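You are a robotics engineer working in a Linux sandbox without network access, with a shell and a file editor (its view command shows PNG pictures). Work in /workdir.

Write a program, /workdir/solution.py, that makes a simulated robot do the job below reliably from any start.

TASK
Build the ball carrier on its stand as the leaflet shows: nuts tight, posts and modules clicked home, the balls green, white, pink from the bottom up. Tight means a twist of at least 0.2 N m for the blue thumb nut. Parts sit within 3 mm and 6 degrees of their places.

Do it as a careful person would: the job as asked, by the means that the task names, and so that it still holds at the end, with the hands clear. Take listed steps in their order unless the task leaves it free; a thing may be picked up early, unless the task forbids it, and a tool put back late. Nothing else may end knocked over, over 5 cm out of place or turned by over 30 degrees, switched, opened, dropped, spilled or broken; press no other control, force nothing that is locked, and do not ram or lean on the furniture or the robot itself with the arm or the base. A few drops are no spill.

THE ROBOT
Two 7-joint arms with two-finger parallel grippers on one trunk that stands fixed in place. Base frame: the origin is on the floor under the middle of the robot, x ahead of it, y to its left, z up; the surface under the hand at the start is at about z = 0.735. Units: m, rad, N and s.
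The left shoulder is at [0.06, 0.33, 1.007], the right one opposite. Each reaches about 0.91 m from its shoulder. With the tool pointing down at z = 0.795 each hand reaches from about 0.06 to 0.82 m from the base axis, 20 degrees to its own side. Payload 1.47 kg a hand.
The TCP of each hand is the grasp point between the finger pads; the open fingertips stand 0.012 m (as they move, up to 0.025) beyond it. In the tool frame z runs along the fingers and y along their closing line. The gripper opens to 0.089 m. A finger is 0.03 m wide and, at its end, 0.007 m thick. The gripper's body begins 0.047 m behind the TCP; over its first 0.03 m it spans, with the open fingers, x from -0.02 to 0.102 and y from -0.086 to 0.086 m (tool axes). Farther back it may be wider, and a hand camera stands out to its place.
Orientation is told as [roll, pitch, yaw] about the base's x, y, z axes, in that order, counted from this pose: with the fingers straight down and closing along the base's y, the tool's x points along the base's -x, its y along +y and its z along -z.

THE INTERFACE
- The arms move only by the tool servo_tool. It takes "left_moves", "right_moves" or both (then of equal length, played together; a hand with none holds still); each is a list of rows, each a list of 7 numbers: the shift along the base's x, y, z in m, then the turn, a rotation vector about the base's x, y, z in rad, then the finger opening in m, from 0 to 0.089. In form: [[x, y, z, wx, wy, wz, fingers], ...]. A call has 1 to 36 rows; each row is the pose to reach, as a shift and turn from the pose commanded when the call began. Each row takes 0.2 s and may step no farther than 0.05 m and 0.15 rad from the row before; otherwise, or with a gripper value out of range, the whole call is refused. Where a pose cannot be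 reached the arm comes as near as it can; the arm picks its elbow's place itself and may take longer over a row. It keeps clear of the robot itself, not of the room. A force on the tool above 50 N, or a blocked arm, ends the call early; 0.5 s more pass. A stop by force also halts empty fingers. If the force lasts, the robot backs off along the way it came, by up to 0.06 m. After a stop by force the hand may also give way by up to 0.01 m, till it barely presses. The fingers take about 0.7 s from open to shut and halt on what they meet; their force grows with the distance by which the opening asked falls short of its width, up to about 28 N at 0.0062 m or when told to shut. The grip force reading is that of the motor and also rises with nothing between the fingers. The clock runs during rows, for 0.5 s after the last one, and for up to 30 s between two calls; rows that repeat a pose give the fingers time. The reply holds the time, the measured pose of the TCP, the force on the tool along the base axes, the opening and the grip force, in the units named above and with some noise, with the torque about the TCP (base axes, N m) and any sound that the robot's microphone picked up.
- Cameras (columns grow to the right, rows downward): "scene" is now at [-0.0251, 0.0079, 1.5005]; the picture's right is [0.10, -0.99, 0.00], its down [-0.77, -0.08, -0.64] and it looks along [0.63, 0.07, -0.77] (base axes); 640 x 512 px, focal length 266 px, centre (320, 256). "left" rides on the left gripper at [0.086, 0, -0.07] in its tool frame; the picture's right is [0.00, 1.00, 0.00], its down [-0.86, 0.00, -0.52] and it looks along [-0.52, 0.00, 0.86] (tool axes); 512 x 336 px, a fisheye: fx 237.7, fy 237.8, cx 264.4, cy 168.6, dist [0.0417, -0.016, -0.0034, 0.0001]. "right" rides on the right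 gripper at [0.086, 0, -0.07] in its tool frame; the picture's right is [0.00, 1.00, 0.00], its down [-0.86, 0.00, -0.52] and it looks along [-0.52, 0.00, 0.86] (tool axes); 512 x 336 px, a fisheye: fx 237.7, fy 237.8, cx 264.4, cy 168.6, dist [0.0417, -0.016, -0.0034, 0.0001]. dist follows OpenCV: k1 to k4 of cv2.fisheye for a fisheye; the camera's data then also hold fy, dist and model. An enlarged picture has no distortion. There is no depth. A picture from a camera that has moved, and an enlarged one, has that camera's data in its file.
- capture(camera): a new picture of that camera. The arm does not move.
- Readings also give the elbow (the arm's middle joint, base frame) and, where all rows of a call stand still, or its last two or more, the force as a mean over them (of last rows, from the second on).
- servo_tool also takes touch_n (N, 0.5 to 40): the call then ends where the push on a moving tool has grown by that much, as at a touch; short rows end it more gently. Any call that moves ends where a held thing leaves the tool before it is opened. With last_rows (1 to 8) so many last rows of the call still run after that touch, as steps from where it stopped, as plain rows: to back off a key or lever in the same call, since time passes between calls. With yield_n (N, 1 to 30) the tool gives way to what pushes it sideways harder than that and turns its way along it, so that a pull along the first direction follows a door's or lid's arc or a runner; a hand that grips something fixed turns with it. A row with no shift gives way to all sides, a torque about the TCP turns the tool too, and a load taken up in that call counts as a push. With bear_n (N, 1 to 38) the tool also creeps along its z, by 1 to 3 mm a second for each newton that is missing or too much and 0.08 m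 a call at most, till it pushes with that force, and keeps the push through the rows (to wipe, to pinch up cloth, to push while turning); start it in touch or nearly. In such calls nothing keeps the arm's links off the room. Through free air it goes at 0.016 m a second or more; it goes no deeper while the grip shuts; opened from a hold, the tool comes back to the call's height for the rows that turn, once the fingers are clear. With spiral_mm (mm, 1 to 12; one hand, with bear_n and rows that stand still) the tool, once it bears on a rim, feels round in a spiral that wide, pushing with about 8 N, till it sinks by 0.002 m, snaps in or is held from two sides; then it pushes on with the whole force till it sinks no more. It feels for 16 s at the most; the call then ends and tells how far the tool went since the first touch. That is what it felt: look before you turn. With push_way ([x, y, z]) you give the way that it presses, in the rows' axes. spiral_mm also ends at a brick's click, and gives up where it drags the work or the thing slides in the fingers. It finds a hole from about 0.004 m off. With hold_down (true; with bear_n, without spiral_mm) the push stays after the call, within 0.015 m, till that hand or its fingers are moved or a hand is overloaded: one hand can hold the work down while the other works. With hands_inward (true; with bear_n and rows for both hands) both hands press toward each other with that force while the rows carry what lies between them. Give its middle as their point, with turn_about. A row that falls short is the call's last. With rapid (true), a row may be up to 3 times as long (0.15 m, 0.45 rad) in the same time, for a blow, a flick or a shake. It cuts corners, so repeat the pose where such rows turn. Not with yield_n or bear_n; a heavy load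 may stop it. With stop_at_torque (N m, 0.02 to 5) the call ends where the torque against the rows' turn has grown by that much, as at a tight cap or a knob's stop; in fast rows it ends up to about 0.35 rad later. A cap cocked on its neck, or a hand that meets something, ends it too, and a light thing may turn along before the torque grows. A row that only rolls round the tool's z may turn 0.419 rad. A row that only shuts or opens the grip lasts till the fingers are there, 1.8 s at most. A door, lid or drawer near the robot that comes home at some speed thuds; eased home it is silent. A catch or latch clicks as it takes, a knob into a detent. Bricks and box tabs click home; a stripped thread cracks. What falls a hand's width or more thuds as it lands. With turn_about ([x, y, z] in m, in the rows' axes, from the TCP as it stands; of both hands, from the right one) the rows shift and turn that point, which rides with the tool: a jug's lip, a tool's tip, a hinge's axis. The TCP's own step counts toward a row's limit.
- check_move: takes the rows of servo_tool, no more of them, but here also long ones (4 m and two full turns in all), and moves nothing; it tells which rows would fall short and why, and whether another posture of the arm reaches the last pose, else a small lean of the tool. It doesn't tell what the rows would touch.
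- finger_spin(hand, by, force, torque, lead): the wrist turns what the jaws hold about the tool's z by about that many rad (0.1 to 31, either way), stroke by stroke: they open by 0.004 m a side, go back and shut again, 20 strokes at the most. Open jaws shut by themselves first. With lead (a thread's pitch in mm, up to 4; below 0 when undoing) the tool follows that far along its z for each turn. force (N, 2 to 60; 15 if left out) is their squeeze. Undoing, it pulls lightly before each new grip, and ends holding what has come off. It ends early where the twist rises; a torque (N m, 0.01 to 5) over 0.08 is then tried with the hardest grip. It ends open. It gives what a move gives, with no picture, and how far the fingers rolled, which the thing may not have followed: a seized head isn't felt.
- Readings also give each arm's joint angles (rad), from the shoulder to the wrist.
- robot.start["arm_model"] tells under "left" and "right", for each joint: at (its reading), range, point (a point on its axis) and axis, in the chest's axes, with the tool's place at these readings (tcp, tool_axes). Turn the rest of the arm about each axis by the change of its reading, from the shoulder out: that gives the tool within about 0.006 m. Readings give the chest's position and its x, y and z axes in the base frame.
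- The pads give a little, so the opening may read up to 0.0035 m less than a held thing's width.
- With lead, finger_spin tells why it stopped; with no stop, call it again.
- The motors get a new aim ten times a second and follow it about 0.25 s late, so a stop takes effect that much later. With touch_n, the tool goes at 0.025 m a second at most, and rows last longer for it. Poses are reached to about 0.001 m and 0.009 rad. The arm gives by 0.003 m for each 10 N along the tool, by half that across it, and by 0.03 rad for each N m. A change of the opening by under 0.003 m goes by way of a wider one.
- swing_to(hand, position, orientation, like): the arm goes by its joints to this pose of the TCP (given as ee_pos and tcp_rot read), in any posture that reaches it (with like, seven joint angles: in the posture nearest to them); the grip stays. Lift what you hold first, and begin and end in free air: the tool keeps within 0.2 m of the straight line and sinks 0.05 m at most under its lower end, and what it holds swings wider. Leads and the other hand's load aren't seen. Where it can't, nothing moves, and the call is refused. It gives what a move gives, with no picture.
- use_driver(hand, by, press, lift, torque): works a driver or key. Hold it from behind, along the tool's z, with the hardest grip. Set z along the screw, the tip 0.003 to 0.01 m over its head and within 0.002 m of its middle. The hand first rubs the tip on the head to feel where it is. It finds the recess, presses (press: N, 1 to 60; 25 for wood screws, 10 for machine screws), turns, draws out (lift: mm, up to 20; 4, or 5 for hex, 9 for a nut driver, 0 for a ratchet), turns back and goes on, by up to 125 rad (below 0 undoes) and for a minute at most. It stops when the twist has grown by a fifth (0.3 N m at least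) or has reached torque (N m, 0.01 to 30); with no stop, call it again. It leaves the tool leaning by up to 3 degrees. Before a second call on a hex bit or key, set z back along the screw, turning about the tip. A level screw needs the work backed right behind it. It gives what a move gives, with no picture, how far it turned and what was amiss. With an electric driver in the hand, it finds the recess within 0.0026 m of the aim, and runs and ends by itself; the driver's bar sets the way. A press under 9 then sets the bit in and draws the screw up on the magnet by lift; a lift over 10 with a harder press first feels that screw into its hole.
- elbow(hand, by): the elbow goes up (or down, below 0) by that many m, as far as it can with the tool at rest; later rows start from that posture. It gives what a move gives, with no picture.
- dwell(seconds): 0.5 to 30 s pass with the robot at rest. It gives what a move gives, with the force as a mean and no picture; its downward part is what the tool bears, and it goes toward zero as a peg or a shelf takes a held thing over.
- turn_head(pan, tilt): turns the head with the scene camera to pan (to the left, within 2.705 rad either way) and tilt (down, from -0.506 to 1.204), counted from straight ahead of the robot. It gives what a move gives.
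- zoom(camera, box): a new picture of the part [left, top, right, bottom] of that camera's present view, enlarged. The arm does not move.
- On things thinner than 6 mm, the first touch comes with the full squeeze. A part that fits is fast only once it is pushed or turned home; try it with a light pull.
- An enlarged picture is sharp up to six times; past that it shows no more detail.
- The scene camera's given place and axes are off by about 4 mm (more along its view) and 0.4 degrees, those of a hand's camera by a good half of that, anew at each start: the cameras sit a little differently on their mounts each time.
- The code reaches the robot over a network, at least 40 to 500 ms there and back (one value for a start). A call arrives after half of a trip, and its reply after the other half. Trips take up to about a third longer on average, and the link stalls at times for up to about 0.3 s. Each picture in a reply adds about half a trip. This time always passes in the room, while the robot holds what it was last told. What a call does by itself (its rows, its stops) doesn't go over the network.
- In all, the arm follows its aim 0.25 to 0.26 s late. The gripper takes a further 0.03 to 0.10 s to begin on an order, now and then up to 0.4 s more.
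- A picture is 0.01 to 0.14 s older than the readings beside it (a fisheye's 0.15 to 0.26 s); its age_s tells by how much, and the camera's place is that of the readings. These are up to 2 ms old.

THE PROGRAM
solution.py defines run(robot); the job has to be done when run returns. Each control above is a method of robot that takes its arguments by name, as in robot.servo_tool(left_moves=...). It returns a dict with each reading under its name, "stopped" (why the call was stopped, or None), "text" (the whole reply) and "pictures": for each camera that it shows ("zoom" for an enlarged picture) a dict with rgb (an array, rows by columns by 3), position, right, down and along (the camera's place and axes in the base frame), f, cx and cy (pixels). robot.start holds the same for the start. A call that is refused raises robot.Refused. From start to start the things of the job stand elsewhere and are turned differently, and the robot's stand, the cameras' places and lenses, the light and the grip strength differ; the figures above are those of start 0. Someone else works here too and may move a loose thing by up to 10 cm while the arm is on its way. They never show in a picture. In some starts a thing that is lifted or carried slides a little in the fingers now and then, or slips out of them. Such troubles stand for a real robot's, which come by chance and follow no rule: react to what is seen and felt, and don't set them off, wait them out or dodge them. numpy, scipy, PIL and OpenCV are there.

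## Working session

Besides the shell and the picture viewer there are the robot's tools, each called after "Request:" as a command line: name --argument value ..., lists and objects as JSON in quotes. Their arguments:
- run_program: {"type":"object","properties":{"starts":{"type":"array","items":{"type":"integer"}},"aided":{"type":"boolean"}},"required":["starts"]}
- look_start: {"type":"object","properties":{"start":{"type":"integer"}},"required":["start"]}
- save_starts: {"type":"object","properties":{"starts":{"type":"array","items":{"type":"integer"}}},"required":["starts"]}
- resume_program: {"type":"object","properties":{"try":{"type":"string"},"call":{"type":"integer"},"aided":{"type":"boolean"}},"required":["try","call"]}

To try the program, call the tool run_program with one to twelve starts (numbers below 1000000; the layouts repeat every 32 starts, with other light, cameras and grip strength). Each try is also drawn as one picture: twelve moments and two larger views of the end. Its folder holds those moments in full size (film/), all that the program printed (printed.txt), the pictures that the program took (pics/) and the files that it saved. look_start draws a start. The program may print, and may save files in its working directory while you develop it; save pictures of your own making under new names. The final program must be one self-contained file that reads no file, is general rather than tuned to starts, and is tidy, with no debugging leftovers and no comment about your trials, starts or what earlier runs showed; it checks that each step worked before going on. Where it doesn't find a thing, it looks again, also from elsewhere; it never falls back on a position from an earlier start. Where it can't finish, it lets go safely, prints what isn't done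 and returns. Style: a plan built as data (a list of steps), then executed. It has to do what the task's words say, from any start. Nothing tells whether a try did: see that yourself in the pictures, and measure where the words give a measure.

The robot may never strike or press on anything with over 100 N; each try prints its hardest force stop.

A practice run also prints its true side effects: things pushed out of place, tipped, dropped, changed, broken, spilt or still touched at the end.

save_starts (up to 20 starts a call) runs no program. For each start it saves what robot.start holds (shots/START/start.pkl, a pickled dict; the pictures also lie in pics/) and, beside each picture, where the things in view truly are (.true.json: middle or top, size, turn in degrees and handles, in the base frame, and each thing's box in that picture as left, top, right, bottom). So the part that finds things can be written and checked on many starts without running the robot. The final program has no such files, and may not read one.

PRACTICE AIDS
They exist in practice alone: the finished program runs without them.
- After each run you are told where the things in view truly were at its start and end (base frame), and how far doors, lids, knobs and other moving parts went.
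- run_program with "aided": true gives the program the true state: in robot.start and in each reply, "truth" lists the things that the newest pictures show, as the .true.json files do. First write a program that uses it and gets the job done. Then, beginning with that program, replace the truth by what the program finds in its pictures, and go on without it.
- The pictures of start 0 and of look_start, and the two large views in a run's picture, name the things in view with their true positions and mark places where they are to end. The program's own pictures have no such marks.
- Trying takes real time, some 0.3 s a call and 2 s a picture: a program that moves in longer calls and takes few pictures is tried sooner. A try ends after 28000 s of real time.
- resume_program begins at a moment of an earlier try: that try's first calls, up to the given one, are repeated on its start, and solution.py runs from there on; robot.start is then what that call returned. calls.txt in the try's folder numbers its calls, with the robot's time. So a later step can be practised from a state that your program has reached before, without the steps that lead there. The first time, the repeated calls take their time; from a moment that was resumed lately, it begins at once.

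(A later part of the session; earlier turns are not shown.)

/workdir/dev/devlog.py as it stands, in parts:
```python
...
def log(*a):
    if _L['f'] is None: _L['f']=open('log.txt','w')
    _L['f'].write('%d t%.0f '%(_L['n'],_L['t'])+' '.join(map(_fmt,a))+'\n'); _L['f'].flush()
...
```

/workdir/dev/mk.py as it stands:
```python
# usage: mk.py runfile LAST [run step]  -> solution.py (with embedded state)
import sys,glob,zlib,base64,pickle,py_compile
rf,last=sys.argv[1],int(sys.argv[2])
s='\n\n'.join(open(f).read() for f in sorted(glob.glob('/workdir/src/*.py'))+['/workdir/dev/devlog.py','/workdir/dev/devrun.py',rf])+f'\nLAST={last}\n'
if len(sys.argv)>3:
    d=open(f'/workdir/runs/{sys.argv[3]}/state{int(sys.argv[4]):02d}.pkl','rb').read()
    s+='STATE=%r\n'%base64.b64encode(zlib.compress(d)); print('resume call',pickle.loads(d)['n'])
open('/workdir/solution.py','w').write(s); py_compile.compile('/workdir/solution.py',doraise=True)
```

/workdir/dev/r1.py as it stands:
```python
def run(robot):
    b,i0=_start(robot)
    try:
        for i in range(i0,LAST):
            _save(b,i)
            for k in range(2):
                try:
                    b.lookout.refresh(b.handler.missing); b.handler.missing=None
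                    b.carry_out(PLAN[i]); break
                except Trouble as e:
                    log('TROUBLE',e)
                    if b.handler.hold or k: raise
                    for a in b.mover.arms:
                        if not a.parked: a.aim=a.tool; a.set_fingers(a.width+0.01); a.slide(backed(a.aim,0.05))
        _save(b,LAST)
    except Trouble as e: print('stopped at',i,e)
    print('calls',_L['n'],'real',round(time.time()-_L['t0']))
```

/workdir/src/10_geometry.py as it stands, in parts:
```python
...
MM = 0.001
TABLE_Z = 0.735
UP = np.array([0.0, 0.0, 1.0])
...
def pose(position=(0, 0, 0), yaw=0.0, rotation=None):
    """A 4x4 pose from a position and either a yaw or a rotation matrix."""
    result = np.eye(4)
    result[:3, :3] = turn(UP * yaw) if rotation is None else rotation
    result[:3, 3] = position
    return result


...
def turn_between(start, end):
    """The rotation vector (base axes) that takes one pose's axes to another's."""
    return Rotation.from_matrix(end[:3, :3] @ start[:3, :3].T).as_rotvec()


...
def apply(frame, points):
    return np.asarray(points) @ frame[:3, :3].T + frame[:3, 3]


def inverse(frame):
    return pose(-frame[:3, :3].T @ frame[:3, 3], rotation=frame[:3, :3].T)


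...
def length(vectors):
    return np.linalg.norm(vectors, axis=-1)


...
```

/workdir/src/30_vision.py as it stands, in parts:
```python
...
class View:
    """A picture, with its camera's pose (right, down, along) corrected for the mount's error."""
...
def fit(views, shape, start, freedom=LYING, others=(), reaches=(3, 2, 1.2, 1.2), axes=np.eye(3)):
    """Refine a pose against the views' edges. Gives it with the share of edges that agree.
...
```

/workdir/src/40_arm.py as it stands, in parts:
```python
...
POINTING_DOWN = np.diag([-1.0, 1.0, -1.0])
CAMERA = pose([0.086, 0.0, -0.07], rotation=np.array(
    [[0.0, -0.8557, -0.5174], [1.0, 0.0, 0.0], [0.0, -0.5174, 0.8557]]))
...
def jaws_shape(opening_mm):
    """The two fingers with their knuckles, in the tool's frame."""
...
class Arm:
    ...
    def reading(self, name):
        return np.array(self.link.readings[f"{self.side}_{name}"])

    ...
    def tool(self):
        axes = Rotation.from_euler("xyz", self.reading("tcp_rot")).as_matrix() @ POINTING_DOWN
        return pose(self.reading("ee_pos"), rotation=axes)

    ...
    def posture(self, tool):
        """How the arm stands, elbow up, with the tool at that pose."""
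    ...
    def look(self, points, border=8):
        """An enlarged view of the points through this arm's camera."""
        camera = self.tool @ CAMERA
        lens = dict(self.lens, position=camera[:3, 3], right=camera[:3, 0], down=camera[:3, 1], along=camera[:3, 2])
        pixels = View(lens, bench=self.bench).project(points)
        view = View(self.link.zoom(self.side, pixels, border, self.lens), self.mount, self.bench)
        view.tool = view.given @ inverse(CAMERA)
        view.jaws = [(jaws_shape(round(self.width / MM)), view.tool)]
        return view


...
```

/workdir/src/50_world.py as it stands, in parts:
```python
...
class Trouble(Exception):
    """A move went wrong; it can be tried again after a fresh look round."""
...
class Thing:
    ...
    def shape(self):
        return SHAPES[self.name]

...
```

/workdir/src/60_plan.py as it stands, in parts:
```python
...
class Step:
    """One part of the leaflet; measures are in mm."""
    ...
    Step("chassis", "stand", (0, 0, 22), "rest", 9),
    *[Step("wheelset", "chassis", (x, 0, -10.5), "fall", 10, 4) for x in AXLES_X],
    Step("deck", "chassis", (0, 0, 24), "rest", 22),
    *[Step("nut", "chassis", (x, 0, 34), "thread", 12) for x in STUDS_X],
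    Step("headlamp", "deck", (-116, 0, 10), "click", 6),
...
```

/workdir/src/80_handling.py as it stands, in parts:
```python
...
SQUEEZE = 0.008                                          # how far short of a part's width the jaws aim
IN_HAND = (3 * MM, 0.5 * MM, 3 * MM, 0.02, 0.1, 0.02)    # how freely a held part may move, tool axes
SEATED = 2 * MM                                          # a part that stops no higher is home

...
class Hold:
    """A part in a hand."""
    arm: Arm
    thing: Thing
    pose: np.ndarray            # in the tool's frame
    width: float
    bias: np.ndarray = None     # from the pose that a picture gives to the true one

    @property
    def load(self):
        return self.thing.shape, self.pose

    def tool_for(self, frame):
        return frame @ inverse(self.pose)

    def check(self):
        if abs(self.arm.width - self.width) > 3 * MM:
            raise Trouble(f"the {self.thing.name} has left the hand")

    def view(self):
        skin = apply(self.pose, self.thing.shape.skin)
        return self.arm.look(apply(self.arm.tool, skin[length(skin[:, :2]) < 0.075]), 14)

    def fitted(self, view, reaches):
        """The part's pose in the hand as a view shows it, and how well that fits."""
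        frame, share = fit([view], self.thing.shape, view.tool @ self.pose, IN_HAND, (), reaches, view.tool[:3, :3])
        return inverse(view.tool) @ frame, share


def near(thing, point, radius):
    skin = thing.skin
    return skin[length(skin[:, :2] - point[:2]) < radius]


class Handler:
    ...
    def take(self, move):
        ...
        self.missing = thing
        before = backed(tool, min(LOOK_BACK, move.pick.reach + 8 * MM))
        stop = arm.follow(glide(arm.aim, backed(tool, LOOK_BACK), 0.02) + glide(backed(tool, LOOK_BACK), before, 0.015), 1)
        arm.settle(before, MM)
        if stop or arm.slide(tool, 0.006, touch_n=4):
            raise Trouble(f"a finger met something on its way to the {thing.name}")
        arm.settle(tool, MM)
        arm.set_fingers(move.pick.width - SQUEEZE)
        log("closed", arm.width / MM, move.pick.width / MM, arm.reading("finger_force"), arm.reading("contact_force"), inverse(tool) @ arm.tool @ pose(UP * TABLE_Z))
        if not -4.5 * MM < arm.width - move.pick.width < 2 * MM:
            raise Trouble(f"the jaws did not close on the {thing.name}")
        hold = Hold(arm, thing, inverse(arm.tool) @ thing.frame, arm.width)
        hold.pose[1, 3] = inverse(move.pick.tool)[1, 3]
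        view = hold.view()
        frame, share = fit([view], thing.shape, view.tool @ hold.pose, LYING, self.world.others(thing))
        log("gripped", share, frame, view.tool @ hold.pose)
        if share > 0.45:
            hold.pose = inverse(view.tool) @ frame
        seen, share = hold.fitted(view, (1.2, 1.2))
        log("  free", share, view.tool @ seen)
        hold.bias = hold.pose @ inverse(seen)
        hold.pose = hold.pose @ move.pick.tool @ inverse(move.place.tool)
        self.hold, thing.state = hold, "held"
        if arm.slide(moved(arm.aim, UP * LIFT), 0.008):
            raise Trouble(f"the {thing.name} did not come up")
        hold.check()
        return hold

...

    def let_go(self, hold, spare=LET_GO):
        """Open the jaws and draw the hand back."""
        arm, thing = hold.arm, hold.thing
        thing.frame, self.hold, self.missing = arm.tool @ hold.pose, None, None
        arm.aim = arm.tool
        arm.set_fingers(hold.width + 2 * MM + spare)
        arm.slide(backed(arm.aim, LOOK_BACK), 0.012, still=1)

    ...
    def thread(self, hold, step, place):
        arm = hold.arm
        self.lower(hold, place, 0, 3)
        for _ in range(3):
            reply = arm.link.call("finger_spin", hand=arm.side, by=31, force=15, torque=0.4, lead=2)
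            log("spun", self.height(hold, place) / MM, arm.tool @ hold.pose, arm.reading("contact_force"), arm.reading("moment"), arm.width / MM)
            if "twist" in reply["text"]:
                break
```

Request:
run_program --starts '[11,5]'

```text
start 11: the program ran to its end; ended at 169 s after 59 calls; force stops 0; side effects: cart chassis is still touched; picture: runs/011_start11/film.png
truly, at the start (base frame, m): cart chassis middle [0.521, 0.218, 0.758], turned -93.0 degrees; wheelset middle [0.715, 0.274, 0.765], turned 109.0 degrees; wheelset middle [0.536, 0.442, 0.763], turned -167.0 degrees; cart deck middle [0.513, -0.066, 0.743], turned -90.0 degrees; teal rack frame middle [0.418, 0.104, 0.74], turned -108.0 degrees; purple rack frame middle [0.419, 0.277, 0.74], turned -114.0 degrees; green cargo ball middle [0.624, -0.384, 0.761], turned 39.0 degrees; white cargo ball middle [0.74, -0.267, 0.761], turned 142.0 degrees; pink cargo ball middle [0.507, -0.361, 0.761], turned -163.0 degrees; rack cross middle [0.423, 0.445, 0.747], turned 36.0 degrees; blue thumb nut middle [0.404, -0.205, 0.742], turned 14.0 degrees; blue thumb nut middle [0.683, 0.21, 0.742], turned -130.0 degrees; drive motor middle [0.513, -0.248, 0.752], turned 103.0 degrees; battery block middle [0.612, 0.205, 0.75], turned -134.0 degrees; receiver block middle [0.7, -0.084, 0.746], turned -56.0 degrees; headlamp middle [0.413, -0.031, 0.75], turned -56.0 degrees
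truly, at the end (base frame, m): cart chassis middle [0.623, 0.065, 0.782], turned -91.0 degrees; wheelset middle [0.715, 0.274, 0.765], turned 109.0 degrees; wheelset middle [0.536, 0.442, 0.763], turned -167.0 degrees; cart deck middle [0.513, -0.066, 0.743], turned -90.0 degrees; teal rack frame middle [0.418, 0.104, 0.74], turned -108.0 degrees; purple rack frame middle [0.419, 0.277, 0.74], turned -114.0 degrees; green cargo ball middle [0.624, -0.384, 0.761], turned 39.0 degrees; white cargo ball middle [0.74, -0.267, 0.761], turned 142.0 degrees; pink cargo ball middle [0.507, -0.361, 0.761], turned -163.0 degrees; rack cross middle [0.423, 0.445, 0.747], turned 36.0 degrees; blue thumb nut middle [0.404, -0.205, 0.742], turned 14.0 degrees; blue thumb nut middle [0.683, 0.21, 0.742], turned -130.0 degrees; drive motor middle [0.513, -0.248, 0.752], turned 103.0 degrees; battery block middle [0.612, 0.205, 0.75], turned -134.0 degrees; receiver block middle [0.7, -0.084, 0.746], turned -56.0 degrees; headlamp middle [0.413, -0.031, 0.75], turned -56.0 degrees
stopped at 0 the chassis did not go down
calls 59 real 145

start 5: the program ran to its end; ended at 625 s after 187 calls; force stops 0; side effects: cart nut1 is still touched; picture: runs/011_start5/film.png
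truly, at the start (base frame, m): cart chassis middle [0.435, 0.171, 0.758], turned -89.0 degrees; wheelset middle [0.583, 0.337, 0.765], turned -90.0 degrees; wheelset middle [0.614, 0.116, 0.763], turned -6.0 degrees; cart deck middle [0.428, -0.15, 0.743], turned -92.0 degrees; teal rack frame middle [0.349, 0.078, 0.74], turned 93.0 degrees; purple rack frame middle [0.325, 0.189, 0.74], turned 58.0 degrees; green cargo ball middle [0.547, -0.452, 0.761], turned -167.0 degrees; white cargo ball middle [0.315, -0.344, 0.761], turned -27.0 degrees; pink cargo ball middle [0.557, -0.088, 0.761], turned -71.0 degrees; rack cross middle [0.457, 0.413, 0.747], turned 178.0 degrees; blue thumb nut middle [0.288, -0.215, 0.742], turned 128.0 degrees; blue thumb nut middle [0.585, -0.015, 0.742], turned -120.0 degrees; drive motor middle [0.418, -0.37, 0.752], turned 71.0 degrees; battery block middle [0.309, -0.005, 0.75], turned 11.0 degrees; receiver block middle [0.383, -0.433, 0.746], turned 92.0 degrees; headlamp middle [0.728, -0.265, 0.75], turned 69.0 degrees
truly, at the end (base frame, m): cart chassis middle [0.523, 0.016, 0.78], turned -90.0 degrees; wheelset middle [0.523, -0.1, 0.773], turned 89.0 degrees; wheelset middle [0.523, 0.12, 0.773], turned 89.0 degrees; cart deck middle [0.523, 0.01, 0.789], turned -90.0 degrees; teal rack frame middle [0.349, 0.078, 0.74], turned 93.0 degrees; purple rack frame middle [0.325, 0.189, 0.74], turned 58.0 degrees; green cargo ball middle [0.547, -0.452, 0.761], turned -167.0 degrees; white cargo ball middle [0.315, -0.344, 0.761], turned -27.0 degrees; pink cargo ball middle [0.649, -0.083, 0.761], turned -104.0 degrees; rack cross middle [0.457, 0.413, 0.747], turned 178.0 degrees; blue thumb nut middle [0.524, 0.08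, 0.798], turned 71.0 degrees; blue thumb nut middle [0.522, -0.062, 0.825], turned 135.0 degrees; drive motor middle [0.418, -0.37, 0.752], turned 71.0 degrees; battery block middle [0.309, -0.005, 0.75], turned 11.0 degrees; receiver block middle [0.383, -0.433, 0.746], turned 92.0 degrees; headlamp middle [0.728, -0.265, 0.75], turned 69.0 degrees
stopped at 5 the chassis could not be measured
calls 187 real 594
```

```bash
cd /workdir && tail -n +6 runs/011_start11/log.txt; echo; tail -n +6 runs/011_start5/log.txt
```

```text
37 t126 STATE 0 call 37
40 t132 MOVE chassis left 0 0.00 [518.9 213.8 -0.0 y-93.2]
42 t141 inspect chassis 0.52 [519.9 213.9 0.0 y-93.2] [518.9 213.8 -0.0 y-93.2]
47 t152 closed 53.80 54.00 (17.10) (0.30 0.30 0.80) [-0.2 -3.5 -0.5 y-0.0 t0.2,-0.0]
48 t152 gripped 0.43 [518.5 214.3 0.8 y-93.3 t-0.1,-0.0] [518.2 214.5 0.8 y-93.2 t-0.1,-0.0]
48 t152   free 0.43 [518.6 213.0 -0.2 y-93.3 t0.2,-0.4]
51 t157 review 0.52 [545.1 60.4 46.3 y-90.2 t-0.4,0.4] [545.4 60.4 45.6 y-89.9 t0.3,0.1] 53.80
52 t157 sight stand 0.78 [623.0 60.4 -0.0 y-90.2] [622.6 61.0 -0.0 y-90.0]
57 t165 above [623.0 60.3 34.2 y-90.2 t0.1,-0.0] [623.0 60.4 22.0 y-90.2]
58 t166    > servo_tool stopped in row 3 (left hand): the force on the tool changed by as much as was asked; the commanded pose now lies on the row's line, as far along as the tool got
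58 t166 lowered 9.95 [621.9 60.3 31.9 y-90.2 t0.1,-0.2] (0.50 0.90 -1.70) (-0.02 0.01 -0.01)
59 t169    > servo_tool the left tool went since the first touch: [-0.0001, 0.0001, -0.0063] / stopped in row 6 (left hand): it sank and bears again, or is held from two sides; the commanded pose is now the measured one
59 t169 pressed 2.38 [622.3 61.9 24.3 y-90.9 t1.0,0.0] (1.30 -0.40 0.10) (0.12 0.00 -0.01)
59 t169 TROUBLE the chassis did not go down

36 t140 STATE 0 call 36
39 t148 MOVE chassis left 0 0.00 [433.5 164.7 -0.0 y-88.3]
41 t158 inspect chassis 0.57 [434.0 165.3 0.0 y-88.5] [433.5 164.7 -0.0 y-88.3]
46 t170 closed 54.10 54.00 (25.00) (-1.30 -0.30 0.50) [-1.8 -0.3 0.4 y-0.1 t-0.0,-0.1]
47 t170 gripped 0.35 [432.7 164.6 0.7 y-88.5 t0.1,-0.0] [432.4 164.6 0.7 y-88.6 t0.1,-0.0]
47 t170   free 0.50 [432.7 164.6 -0.7 y-88.4 t0.1,-0.2]
50 t175 review 0.54 [448.5 9.4 45.4 y-90.3 t-0.2,0.3] [448.7 9.5 44.9 y-90.2 t0.2,0.0] 54.10
51 t175 sight stand 0.71 [522.0 9.2 -0.0 y-90.3] [522.5 9.8 -0.0 y-89.9]
58 t186 above [522.6 9.8 34.2 y-90.7 t0.3,0.0] [522.0 9.2 22.0 y-90.3]
59 t188    > servo_tool stopped in row 4 (left hand): the force on the tool changed by as much as was asked; the commanded pose now lies on the row's line, as far along as the tool got
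59 t188 lowered 8.70 [522.0 9.3 30.7 y-90.7 t0.2,-0.3] (1.60 0.40 -1.00) (-0.01 -0.05 0.00)
60 t197    > servo_tool the left tool went since the first touch: [-0.0002, 0.0001, -0.0002] / stopped in row 6 (left hand): it sank and bears again, or is held from two sides; the commanded pose is now the measured one
60 t197 pressed 0.60 [522.5 10.0 22.6 y-90.1 t0.1,0.2] (0.30 0.00 0.90) (0.09 -0.03 -0.05)
63 t200 verify 0.70 [522.1 9.5 22.0 y-89.9 t0.0,0.3] [522.0 9.2 22.0 y-90.3]
63 t200 STATE 1 call 63
66 t206 doubt pink ball 0.00 [558.9 -88.6 -0.0 y0.2] None
66 t206 MOVE wheelset left 0 1.34 [613.5 116.5 -0.0 y-5.6]
68 t218 inspect wheelset 0.72 [613.3 116.3 -0.0 y173.7] [613.5 116.5 -0.0 y-5.6]
74 t230 closed 13.90 14.00 (19.50) (-0.10 -0.30 0.00) [-0.1 -3.2 1.9 y-0.3 t0.3,-0.0]
75 t230 gripped 0.65 [612.1 116.1 0.7 y-6.2 t0.1,-0.1] [612.4 116.1 0.7 y-6.4 t0.1,-0.1]
75 t230   free 0.68 [612.1 116.1 -0.1 y-6.2 t-0.3,-0.1]
78 t238 review 0.68 [519.8 118.1 36.2 y-90.6 t-0.2,-0.2] [519.9 118.0 36.5 y-90.6 t-0.2,-0.1] 13.90
79 t238 sight chassis 0.69 [521.7 9.4 22.0 y-89.8] [522.0 9.2 22.0 y-90.3]
83 t244 above [521.5 119.2 24.7 y-89.5 t-0.2,-0.2] [521.2 119.4 11.5 y-89.8]
84 t246 lowered 4.30 [521.5 119.3 15.8 y-89.5 t-0.2,-0.0] (-0.70 -0.20 0.30) (0.01 0.04 -0.01)
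87 t249 verify 0.78 [520.5 119.2 10.2 y-89.7 t0.1,-0.2] [521.2 119.4 11.5 y-89.8]
87 t249 STATE 2 call 87
90 t254 doubt pink ball 0.00 [558.9 -88.6 -0.0 y0.2] None
90 t254 MOVE wheelset left 0 2.17 [581.0 337.9 -0.0 y89.9]
92 t264 inspect wheelset 0.71 [581.3 336.9 2.4 y90.4 t-0.0,2.6] [581.0 337.9 -0.0 y89.9]
98 t275 closed 14.00 14.00 (19.80) (0.00 -0.70 -0.10) [-1.4 2.3 0.7 y-0.1 t-0.2,-0.1]
99 t275 gripped 0.57 [581.5 336.8 3.0 y90.5 t-0.0,2.5] [580.3 336.5 3.0 y90.3 t-0.0,2.5]
99 t275   free 0.59 [581.3 336.7 2.1 y90.5 t0.1,2.4]
103 t286 review 0.60 [522.1 -101.2 36.0 y-90.0 t-0.2,0.1] [522.0 -101.1 35.5 y-90.1 t0.1,0.1] 13.60
104 t286 sight chassis 0.87 [522.3 10.3 22.0 y-89.6] [521.7 9.4 22.0 y-89.8]
111 t297 above [522.3 -99.8 24.9 y-89.8 t-0.3,0.1] [523.0 -99.7 11.5 y-89.6]
112 t299 lowered 5.98 [523.2 -98.7 17.5 y-89.8 t-0.3,0.1] (0.10 -1.10 1.10) (-0.01 0.02 0.00)
115 t302 verify 0.80 [523.4 -99.5 10.4 y-89.9 t-0.1,-0.1] [523.0 -99.7 11.5 y-89.6]
115 t302 STATE 3 call 115
118 t309 doubt pink ball 0.00 [558.9 -88.6 -0.0 y0.2] None
118 t309 MOVE deck right 0 0.06 [429.1 -151.0 -0.0 y-91.8]
120 t318 inspect deck 0.80 [428.7 -150.7 -0.0 y-91.9] [429.1 -151.0 -0.0 y-91.8]
125 t329 closed 69.70 70.00 (24.90) (-0.50 0.40 0.30) [4.0 2.6 0.4 y0.2 t-0.2,0.3]
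126 t329 gripped 0.49 [430.3 -147.9 1.7 y-92.2 t0.0,-0.1] [429.9 -151.5 1.7 y-91.9 t0.0,-0.1]
126 t329   free 0.87 [429.9 -150.8 0.0 y-91.8 t-0.1,-0.2]
129 t335 review 0.89 [449.7 7.5 83.2 y-89.8] [449.8 7.7 83.1 y-89.7 t0.0,-0.1] 69.70
130 t335 sight chassis 0.69 [523.7 10.0 22.0 y-89.4] [522.3 10.3 22.0 y-89.6]
137 t346 above [523.8 10.3 71.7 y-89.8 t-0.1,-0.2] [523.7 10.0 46.0 y-89.4]
138 t348    > servo_tool stopped in row 3 (right hand): the force on the tool changed by as much as was asked; the commanded pose now lies on the row's line, as far along as the tool got
138 t348 lowered 22.03 [525.1 10.2 68.0 y-89.8 t-0.1,-0.2] (0.50 -0.10 1.10) (0.08 -0.03 0.00)
139 t354    > servo_tool the right tool went since the first touch: [-0.0025, 0.0031, -0.0219] / stopped in row 6 (right hand): it sank and bears again, or is held from two sides; the commanded pose is now the measured one
139 t354 pressed 0.23 [523.0 14.0 46.2 y-89.8 t-0.0,0.3] (0.60 0.20 1.10) (-0.08 -0.03 -0.04)
142 t358 verify 0.97 [523.7 10.0 45.8 y-89.5 t-0.0,-0.1] [523.7 10.0 46.0 y-89.4]
142 t358 STATE 4 call 142
145 t364 doubt pink ball 0.00 [558.9 -88.6 -0.0 y0.2] None
145 t364 MOVE nut left 0 0.00 [289.5 -217.5 -0.0 y0.2]
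147 t378 inspect nut 0.78 [287.5 -215.3 -0.0 y-0.0] [289.5 -217.5 -0.0 y0.2]
152 t386 closed 25.60 25.60 (22.20) (0.10 -0.20 -0.20) [-2.8 -4.9 0.0 y-0.2 t0.4,-0.2]
153 t386 gripped 0.50 [287.2 -215.5 0.6 y-6.5 t0.0,-0.0] [286.9 -215.9 0.6 y0.1 t0.1,-0.0]
153 t386   free 0.64 [291.7 -215.2 -2.7 y-6.5 t0.4,-4.5]
157 t400 review 0.64 [521.6 75.4 81.5 y-89.7 t-0.4,-0.0] [521.5 76.3 82.3 y-89.7 t0.2,-0.2] 25.60
158 t400 sight chassis 0.64 [520.9 8.9 22.0 y-90.0] [523.7 10.0 22.0 y-89.4]
162 t406 above [520.7 79.4 71.4 y-89.8 t0.1,-0.2] [520.8 78.9 56.0 y-90.0]
163 t408    > servo_tool stopped in row 3 (left hand): the force on the tool changed by as much as was asked; the commanded pose now lies on the row's line, as far along as the tool got
163 t408 lowered 10.81 [521.2 79.3 66.8 y-89.8 t0.1,-0.2] (-0.10 0.10 0.30) (-0.01 0.01 0.00)
164 t472    > finger_spin fingers rolled: 21.118 / strokes: 7
164 t472 spun 7.61 [523.1 79.7 63.6 y-40.8 t0.2,-0.2] (-0.60 -0.40 -0.50) (0.03 -0.02 -0.02) 38.40
165 t531    > finger_spin fingers rolled: 15.882 / strokes: 6
165 t531 spun 4.02 [523.3 79.1 60.0 y-51.5 t-0.3,-0.7] (0.40 0.20 0.70) (0.00 0.00 -0.01) 38.40
166 t579    > finger_spin fingers rolled: 8.727 / strokes: 5 / stopped: the twist at the wrist rose to the torque asked for
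166 t579 spun 3.31 [525.2 80.5 59.3 y-15.6 t0.2,-0.2] (0.60 0.20 0.20) (-0.03 0.00 0.04) 38.40
169 t582 verify 0.73 [524.3 79.5 54.8 y-90.0 t-0.2,-2.7] [520.8 78.9 56.0 y-90.0]
169 t582 STATE 5 call 169
172 t589 doubt pink ball 0.00 [558.9 -88.6 -0.0 y0.2] None
172 t589 MOVE nut left 0 0.64 [586.3 -15.1 -0.0 y0.2]
174 t600 inspect nut 0.78 [585.0 -14.9 -0.0 y-0.0] [586.3 -15.1 -0.0 y0.2]
181 t612 closed 25.40 25.60 (22.30) (1.00 -0.10 0.20) [1.0 -3.0 0.3 y-0.1 t0.3,0.1]
182 t612 gripped 0.24 [585.3 -13.7 0.8 y0.2 t0.0,-0.1] [584.2 -14.3 0.8 y0.1 t0.0,-0.1]
182 t612   free 0.07 [585.2 -14.0 1.0 y0.1 t-0.8,3.5]
186 t624 review 0.66 [521.6 -67.7 77.9 y-90.3 t-8.7,-0.1] [521.1 -62.2 82.4 y-90.3 t-0.0,-0.3] 25.40
187 t624 sight chassis 0.00 [520.9 8.9 22.0 y-90.0] [520.9 8.9 22.0 y-90.0]
187 t624 TROUBLE the chassis could not be measured
```

View /workdir/runs/011_start5/film.png

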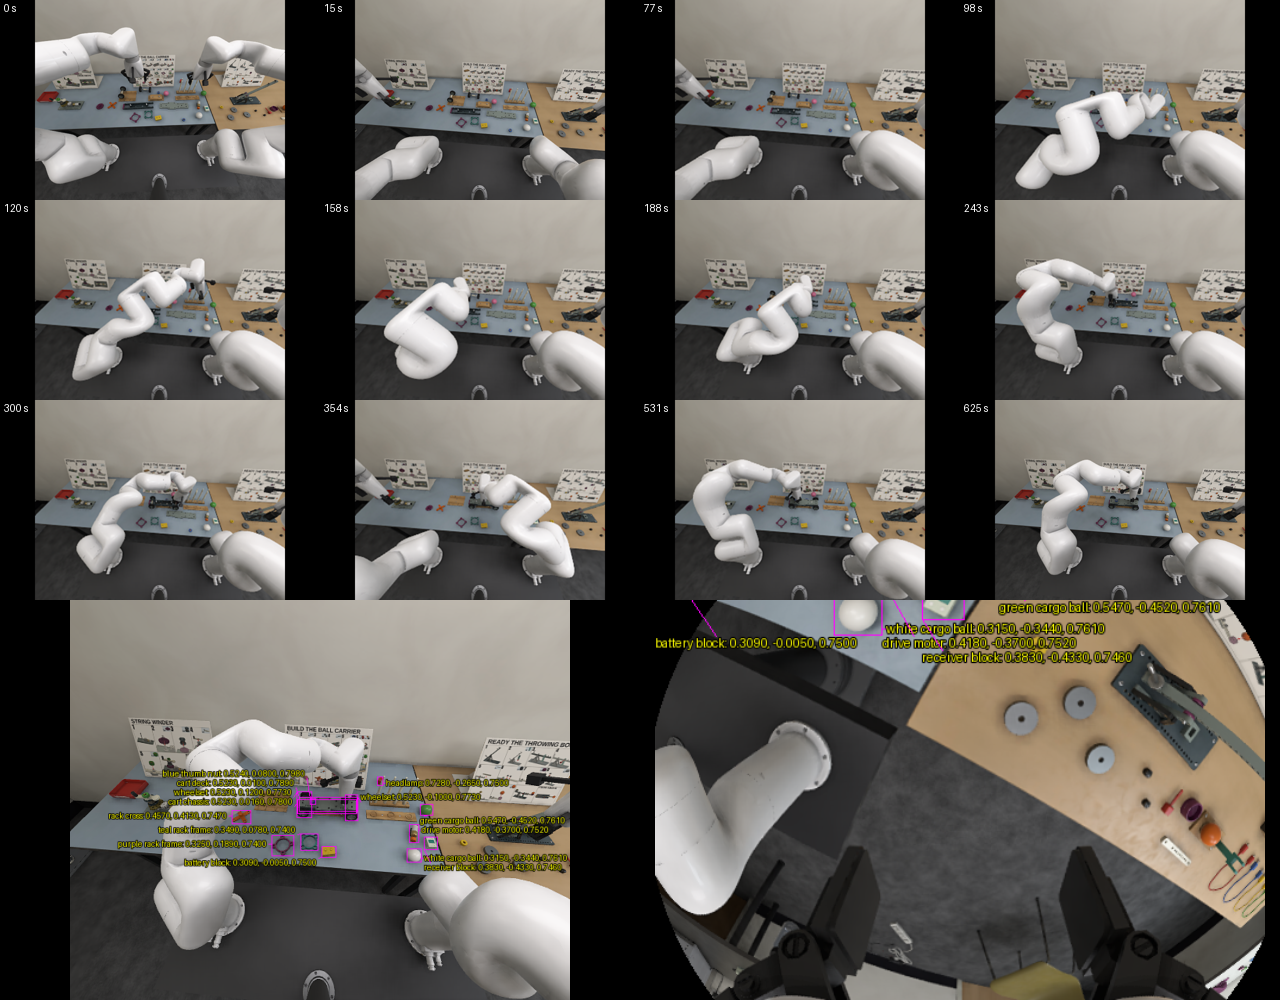

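```bash
cd /workdir && cat dev/mont.py; ls runs/011_start5/pics/*zoom.png | tail -22 | xargs -n1 basename | tr '\n' ' '; grep -c zoom runs/011_start5/calls.txt; python - <<'EOF'
import json,glob,pickle,numpy as np
exec(open('/workdir/dev/common.py').read())
for k in (0,5,11,3):
    s=pickle.load(open(f'/workdir/shots/{k}/start.pkl','rb'))
    for side in ('left','right'):
        t=pose(s[side+'_ee_pos'],rotation=Rotation.from_euler('xyz',s[side+'_tcp_rot']).as_matrix()@POINTING_DOWN)
        c=inverse(t)@View(s['pictures'][side]).given
        print(k,side,c[:3,3]*1e3,np.degrees(turn_between(CAMERA,c)))
EOF
```

```text
import sys, cv2, numpy as np
out=sys.argv[1]; cols=int(sys.argv[2]); sc=float(sys.argv[3]); ims=[cv2.imread(f) for f in sys.argv[4:]]
ims=[cv2.resize(i,None,fx=sc,fy=sc,interpolation=cv2.INTER_AREA if sc<1 else cv2.INTER_CUBIC) for i in ims]
for i,f in zip(ims,sys.argv[4:]): cv2.putText(i,f.split('/')[-1][:-4] if 'shots' not in f else f.split('/')[1],(3,14),0,0.45,(0,255,255),1)
H=max(i.shape[0] for i in ims); W=max(i.shape[1] for i in ims)
rows=(len(ims)+cols-1)//cols
M=np.zeros((rows*H,cols*W,3),np.uint8)
for k,i in enumerate(ims): M[k//cols*H:k//cols*H+i.shape[0],k%cols*W:k%cols*W+i.shape[1]]=i
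cv2.imwrite(out,M)
129_zoom.png 141_zoom.png 143_zoom.png 144_zoom.png 147_zoom.png 153_zoom.png 156_zoom.png 157_zoom.png 171_zoom.png 173_zoom.png 174_zoom.png 177_zoom.png 183_zoom.png 188_zoom.png 189_zoom.png 203_zoom.png 205_zoom.png 206_zoom.png 208_zoom.png 217_zoom.png 221_zoom.png 222_zoom.png 55
0 left [ 86.1  -1.2 -70.9] [ 0.01 -0.   -0.02]
0 right [ 84.7  -0.5 -71.8] [ 0.02 -0.   -0.02]
5 left [ 86.5  -0.2 -70.6] [-0.03 -0.06  0.05]
5 right [ 85.   -0.5 -71.7] [-0.03 -0.05  0.05]
11 left [ 85.9   0.7 -70.7] [ 0.08  0.04 -0.05]
11 right [ 86.   -0.8 -71.7] [ 0.07  0.03 -0.06]
3 left [ 86.9    0.57 -70.7 ] [-0.03 -0.    0.05]
3 right [ 85.9  -1.  -71.6] [-0.03  0.04 -0.06]
```

```bash
cd /workdir/runs/011_start5/pics && python /workdir/dev/mont.py /tmp/m.png 4 0.55 177_zoom.png 183_zoom.png 188_zoom.png 189_zoom.png 203_zoom.png 208_zoom.png 217_zoom.png 221_zoom.png 222_zoom.png 141_zoom.png 156_zoom.png 157_zoom.png
```

```text
(no output)
```

View /tmp/m.png

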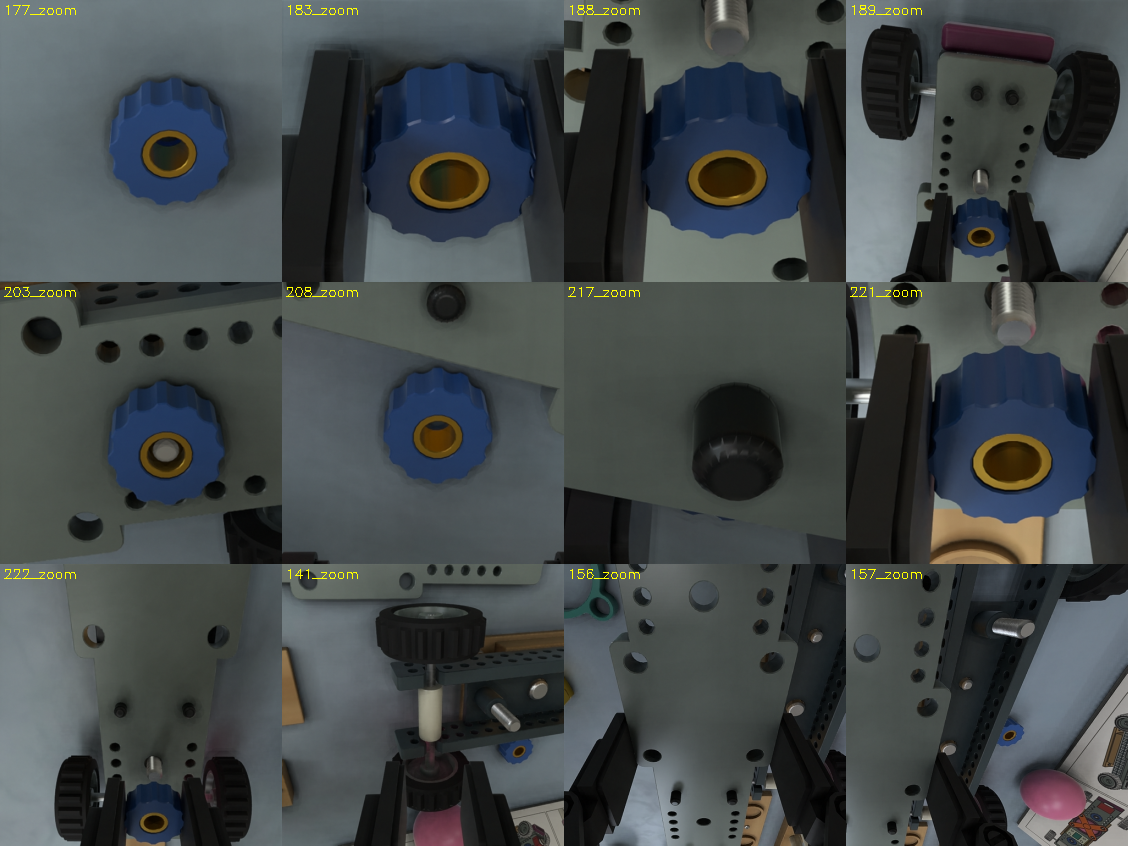

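```bash
cd /workdir && python - <<'EOF'
p='src/40_arm.py'; s=open(p).read()
s=s.replace('''        view.tool = view.given @ inverse(CAMERA)
        view.jaws = [(jaws_shape(round(self.width / MM)), view.tool)]''','''        view.jaws = [(jaws_shape(round(self.width / MM)), self.tool)]''')
open(p,'w').write(s)
p='src/60_plan.py'; s=open(p).read()
s=s.replace('Step("nut", "chassis", (x, 0, 34), "thread", 12)','Step("nut", "deck", (x, 0, 10), "thread", 12)')
s=s.replace('(x, 0, -10.5), "fall", 10, 4)','(x, 0, -11.5), "fall", 11, 5)')
open(p,'w').write(s)
p='src/80_handling.py'; s=open(p).read()
a=s.index('    def view(self):'); b=s.index('def near(')
s=s[:a].rstrip()+'\n\n\n'+s[b:]
s=s.replace('''    bias: np.ndarray = None     # from the pose that a picture gives to the true one
''','')
a=s.index('        hold = Hold(arm, thing, inverse(arm.tool)'); b=s.index('        self.hold, thing.state = hold')
s=s[:a]+'''        hold = Hold(arm, thing, inverse(arm.tool) @ thing.frame, arm.width)
        hold.pose[1, 3] = inverse(move.pick.tool)[1, 3]
        hold.pose = hold.pose @ move.pick.tool @ inverse(move.place.tool)
'''+s[b:]
s=s.replace('''arm.reading("contact_force"), inverse(tool) @ arm.tool @ pose(UP * TABLE_Z))''','''arm.reading("contact_force"), (arm.tool[:3, 3] - tool[:3, 3]) / MM, np.degrees(turn_between(tool, arm.tool)), "elbow", (arm.reading("elbow") - arm.posture(arm.tool).elbow) / MM)''')
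a=s.index('        view = hold.view()\n        seen, share'); b=s.index('    def let_go')
s=s[:a]+'''        arm, shape = hold.arm, hold.thing.shape
        start = arm.tool @ hold.pose
        skin = apply(start, shape.skin)
        view = arm.look(skin[length(skin[:, :2] - arm.tool[:2, 3]) < 0.075], 16)
        kept, share = fit([view], shape, start, KEPT, (), (2, 1.2, 1.2), arm.tool[:3, :3])
        slid, slid_share = fit([view], shape, start, SLID, (), (6, 4, 3, 2, 1.2, 1.2), arm.tool[:3, :3])
        log("review", start, "kept", share, kept, "slid", slid_share, slid, arm.width / MM)
        if max(share, slid_share) < 0.35:
            raise Trouble(f"the {hold.thing.name} has shifted in the hand")
        hold.pose = inverse(arm.tool) @ (kept if share > 0.8 * slid_share else slid)

'''+s[b:]
s=s.replace('''IN_HAND = (3 * MM, 0.5 * MM, 3 * MM, 0.02, 0.1, 0.02)    # how freely a held part may move, tool axes
SEATED = 2 * MM  ''','''KEPT = (MM, 0.5 * MM, 0.1 * MM, 0.003, 0.003, 0.01)      # how far off a held part may be, tool axes
SLID = (3 * MM, 0.5 * MM, 3 * MM, 0.02, 0.1, 0.02)       # the same for one that has slid
SEATED = 3 * MM  ''')
s=s.replace('view.tool @ hold.pose','arm.tool @ hold.pose').replace('lead=2','lead=1.5').replace('range(3):\n            reply','range(6):\n            reply').replace('torque=0.4','torque=0.35')
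open(p,'w').write(s)
EOF
python dev/mk.py dev/r1.py 20 011_start5 5
```

```text
resume call 169
```

Request:
resume_program --try "011_start5" --call 169

```text
start 5: the program ran to its end; ended at 497 s after 22 calls; force stops 0; side effects: cart nut0 is still touched; picture: runs/012_start5/film.png
truly, at the start (base frame, m): cart chassis middle [0.435, 0.171, 0.758], turned -89.0 degrees; wheelset middle [0.583, 0.337, 0.765], turned -90.0 degrees; wheelset middle [0.614, 0.116, 0.763], turned -6.0 degrees; cart deck middle [0.428, -0.15, 0.743], turned -92.0 degrees; teal rack frame middle [0.349, 0.078, 0.74], turned 93.0 degrees; purple rack frame middle [0.325, 0.189, 0.74], turned 58.0 degrees; green cargo ball middle [0.547, -0.452, 0.761], turned -167.0 degrees; white cargo ball middle [0.315, -0.344, 0.761], turned -27.0 degrees; pink cargo ball middle [0.557, -0.088, 0.761], turned -71.0 degrees; rack cross middle [0.457, 0.413, 0.747], turned 178.0 degrees; blue thumb nut middle [0.288, -0.215, 0.742], turned 128.0 degrees; blue thumb nut middle [0.585, -0.015, 0.742], turned -120.0 degrees; drive motor middle [0.418, -0.37, 0.752], turned 71.0 degrees; battery block middle [0.309, -0.005, 0.75], turned 11.0 degrees; receiver block middle [0.383, -0.433, 0.746], turned 92.0 degrees; headlamp middle [0.728, -0.265, 0.75], turned 69.0 degrees
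truly, at the end (base frame, m): cart chassis middle [0.583, 0.018, 0.774], turned -103.0 degrees; wheelset middle [0.588, -0.109, 0.793], turned 30.0 degrees; wheelset middle [0.605, 0.118, 0.763], turned 77.0 degrees; cart deck middle [0.486, 0.013, 0.771], turned -109.0 degrees; teal rack frame middle [0.349, 0.078, 0.74], turned 93.0 degrees; purple rack frame middle [0.325, 0.189, 0.74], turned 58.0 degrees; green cargo ball middle [0.547, -0.452, 0.761], turned -167.0 degrees; white cargo ball middle [0.315, -0.344, 0.761], turned -27.0 degrees; pink cargo ball middle [0.638, -0.084, 0.761], turned -109.0 degrees; rack cross middle [0.457, 0.413, 0.747], turned 178.0 degrees; blue thumb nut middle [0.519, -0.06, 0.826], turned 150.0 degrees; blue thumb nut middle [0.587, -0.015, 0.744], turned -119.0 degrees; drive motor middle [0.418, -0.37, 0.752], turned 71.0 degrees; battery block middle [0.309, -0.005, 0.75], turned 11.0 degrees; receiver block middle [0.383, -0.433, 0.746], turned 92.0 degrees; headlamp middle [0.728, -0.265, 0.75], turned 69.0 degrees
stopped at 5 the deck could not be measured
calls 191 real 307
```

```bash
cd /workdir && cat runs/012_start5/log.txt; sed -n '160,172p' runs/011_start5/calls.txt; echo; head -3 runs/012_start5/calls.txt; sed -n '160,175p' runs/012_start5/calls.txt; cat runs/012_start5/printed.txt | head
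```

```text
169 t0 STATE 5 call 169
172 t448 doubt nut 0.02 [586.3 -15.1 -0.0 y0.2] None
172 t448 doubt pink ball 0.00 [558.9 -88.6 -0.0 y0.2] None
172 t448 MOVE nut left 0 0.64 [586.3 -15.1 -0.0 y0.2]
174 t460 inspect nut 0.19 [566.9 -18.9 -0.0 y0.0] [586.3 -15.1 -0.0 y0.2]
174 t460 TROUBLE the nut is not where it was
179 t469 doubt pink ball 0.00 [558.9 -88.6 -0.0 y0.2] None
179 t469 MOVE nut right 0 0.00 [386.4 130.5 -0.0 y-0.0]
181 t480 inspect nut 0.66 [387.6 130.3 -0.0 y-0.0] [386.4 130.5 -0.0 y-0.0]
187 t490 closed 26.10 25.60 (27.30) (-0.50 -0.10 0.20) (-0.49 -0.01 -0.47) (-0.20 0.04 0.18) elbow (-155.50 102.44 -100.37)
190 t496 review [519.3 -60.9 82.9 y-90.0 t-0.1,0.1] kept 0.61 [519.1 -61.3 82.9 y-90.0 t-0.2,0.0] slid 0.75 [519.2 -66.7 79.1 y-90.0 t-5.2,-0.5] 26.10
191 t496 sight deck 0.08 [518.1 4.5 46.0 y-90.7] [520.9 8.9 46.0 y-90.0]
191 t496 TROUBLE the deck could not be measured
160 403.7 s servo_tool
161 405.1 s servo_tool
162 406.5 s servo_tool
163 407.9 s servo_tool
164 471.6 s finger_spin
165 531.1 s finger_spin
166 578.6 s finger_spin
167 579.8 s servo_tool
168 582.0 s servo_tool
169 582.3 s zoom
170 588.7 s servo_tool
171 589.0 s zoom
172 589.4 s zoom

1 5.8 s servo_tool
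2 11.4 s servo_tool
3 13.3 s swing_to
160 408.9 s servo_tool
161 410.3 s servo_tool
162 411.7 s servo_tool
163 413.4 s servo_tool
164 434.9 s finger_spin
165 437.1 s finger_spin
166 439.2 s finger_spin
167 440.6 s servo_tool
168 442.8 s servo_tool
169 443.1 s zoom
170 448.3 s servo_tool
171 448.6 s zoom
172 449.0 s zoom
173 460.3 s servo_tool
174 460.6 s zoom
175 462.3 s servo_tool
stopped at 5 the deck could not be measured
calls 191 real 307
```

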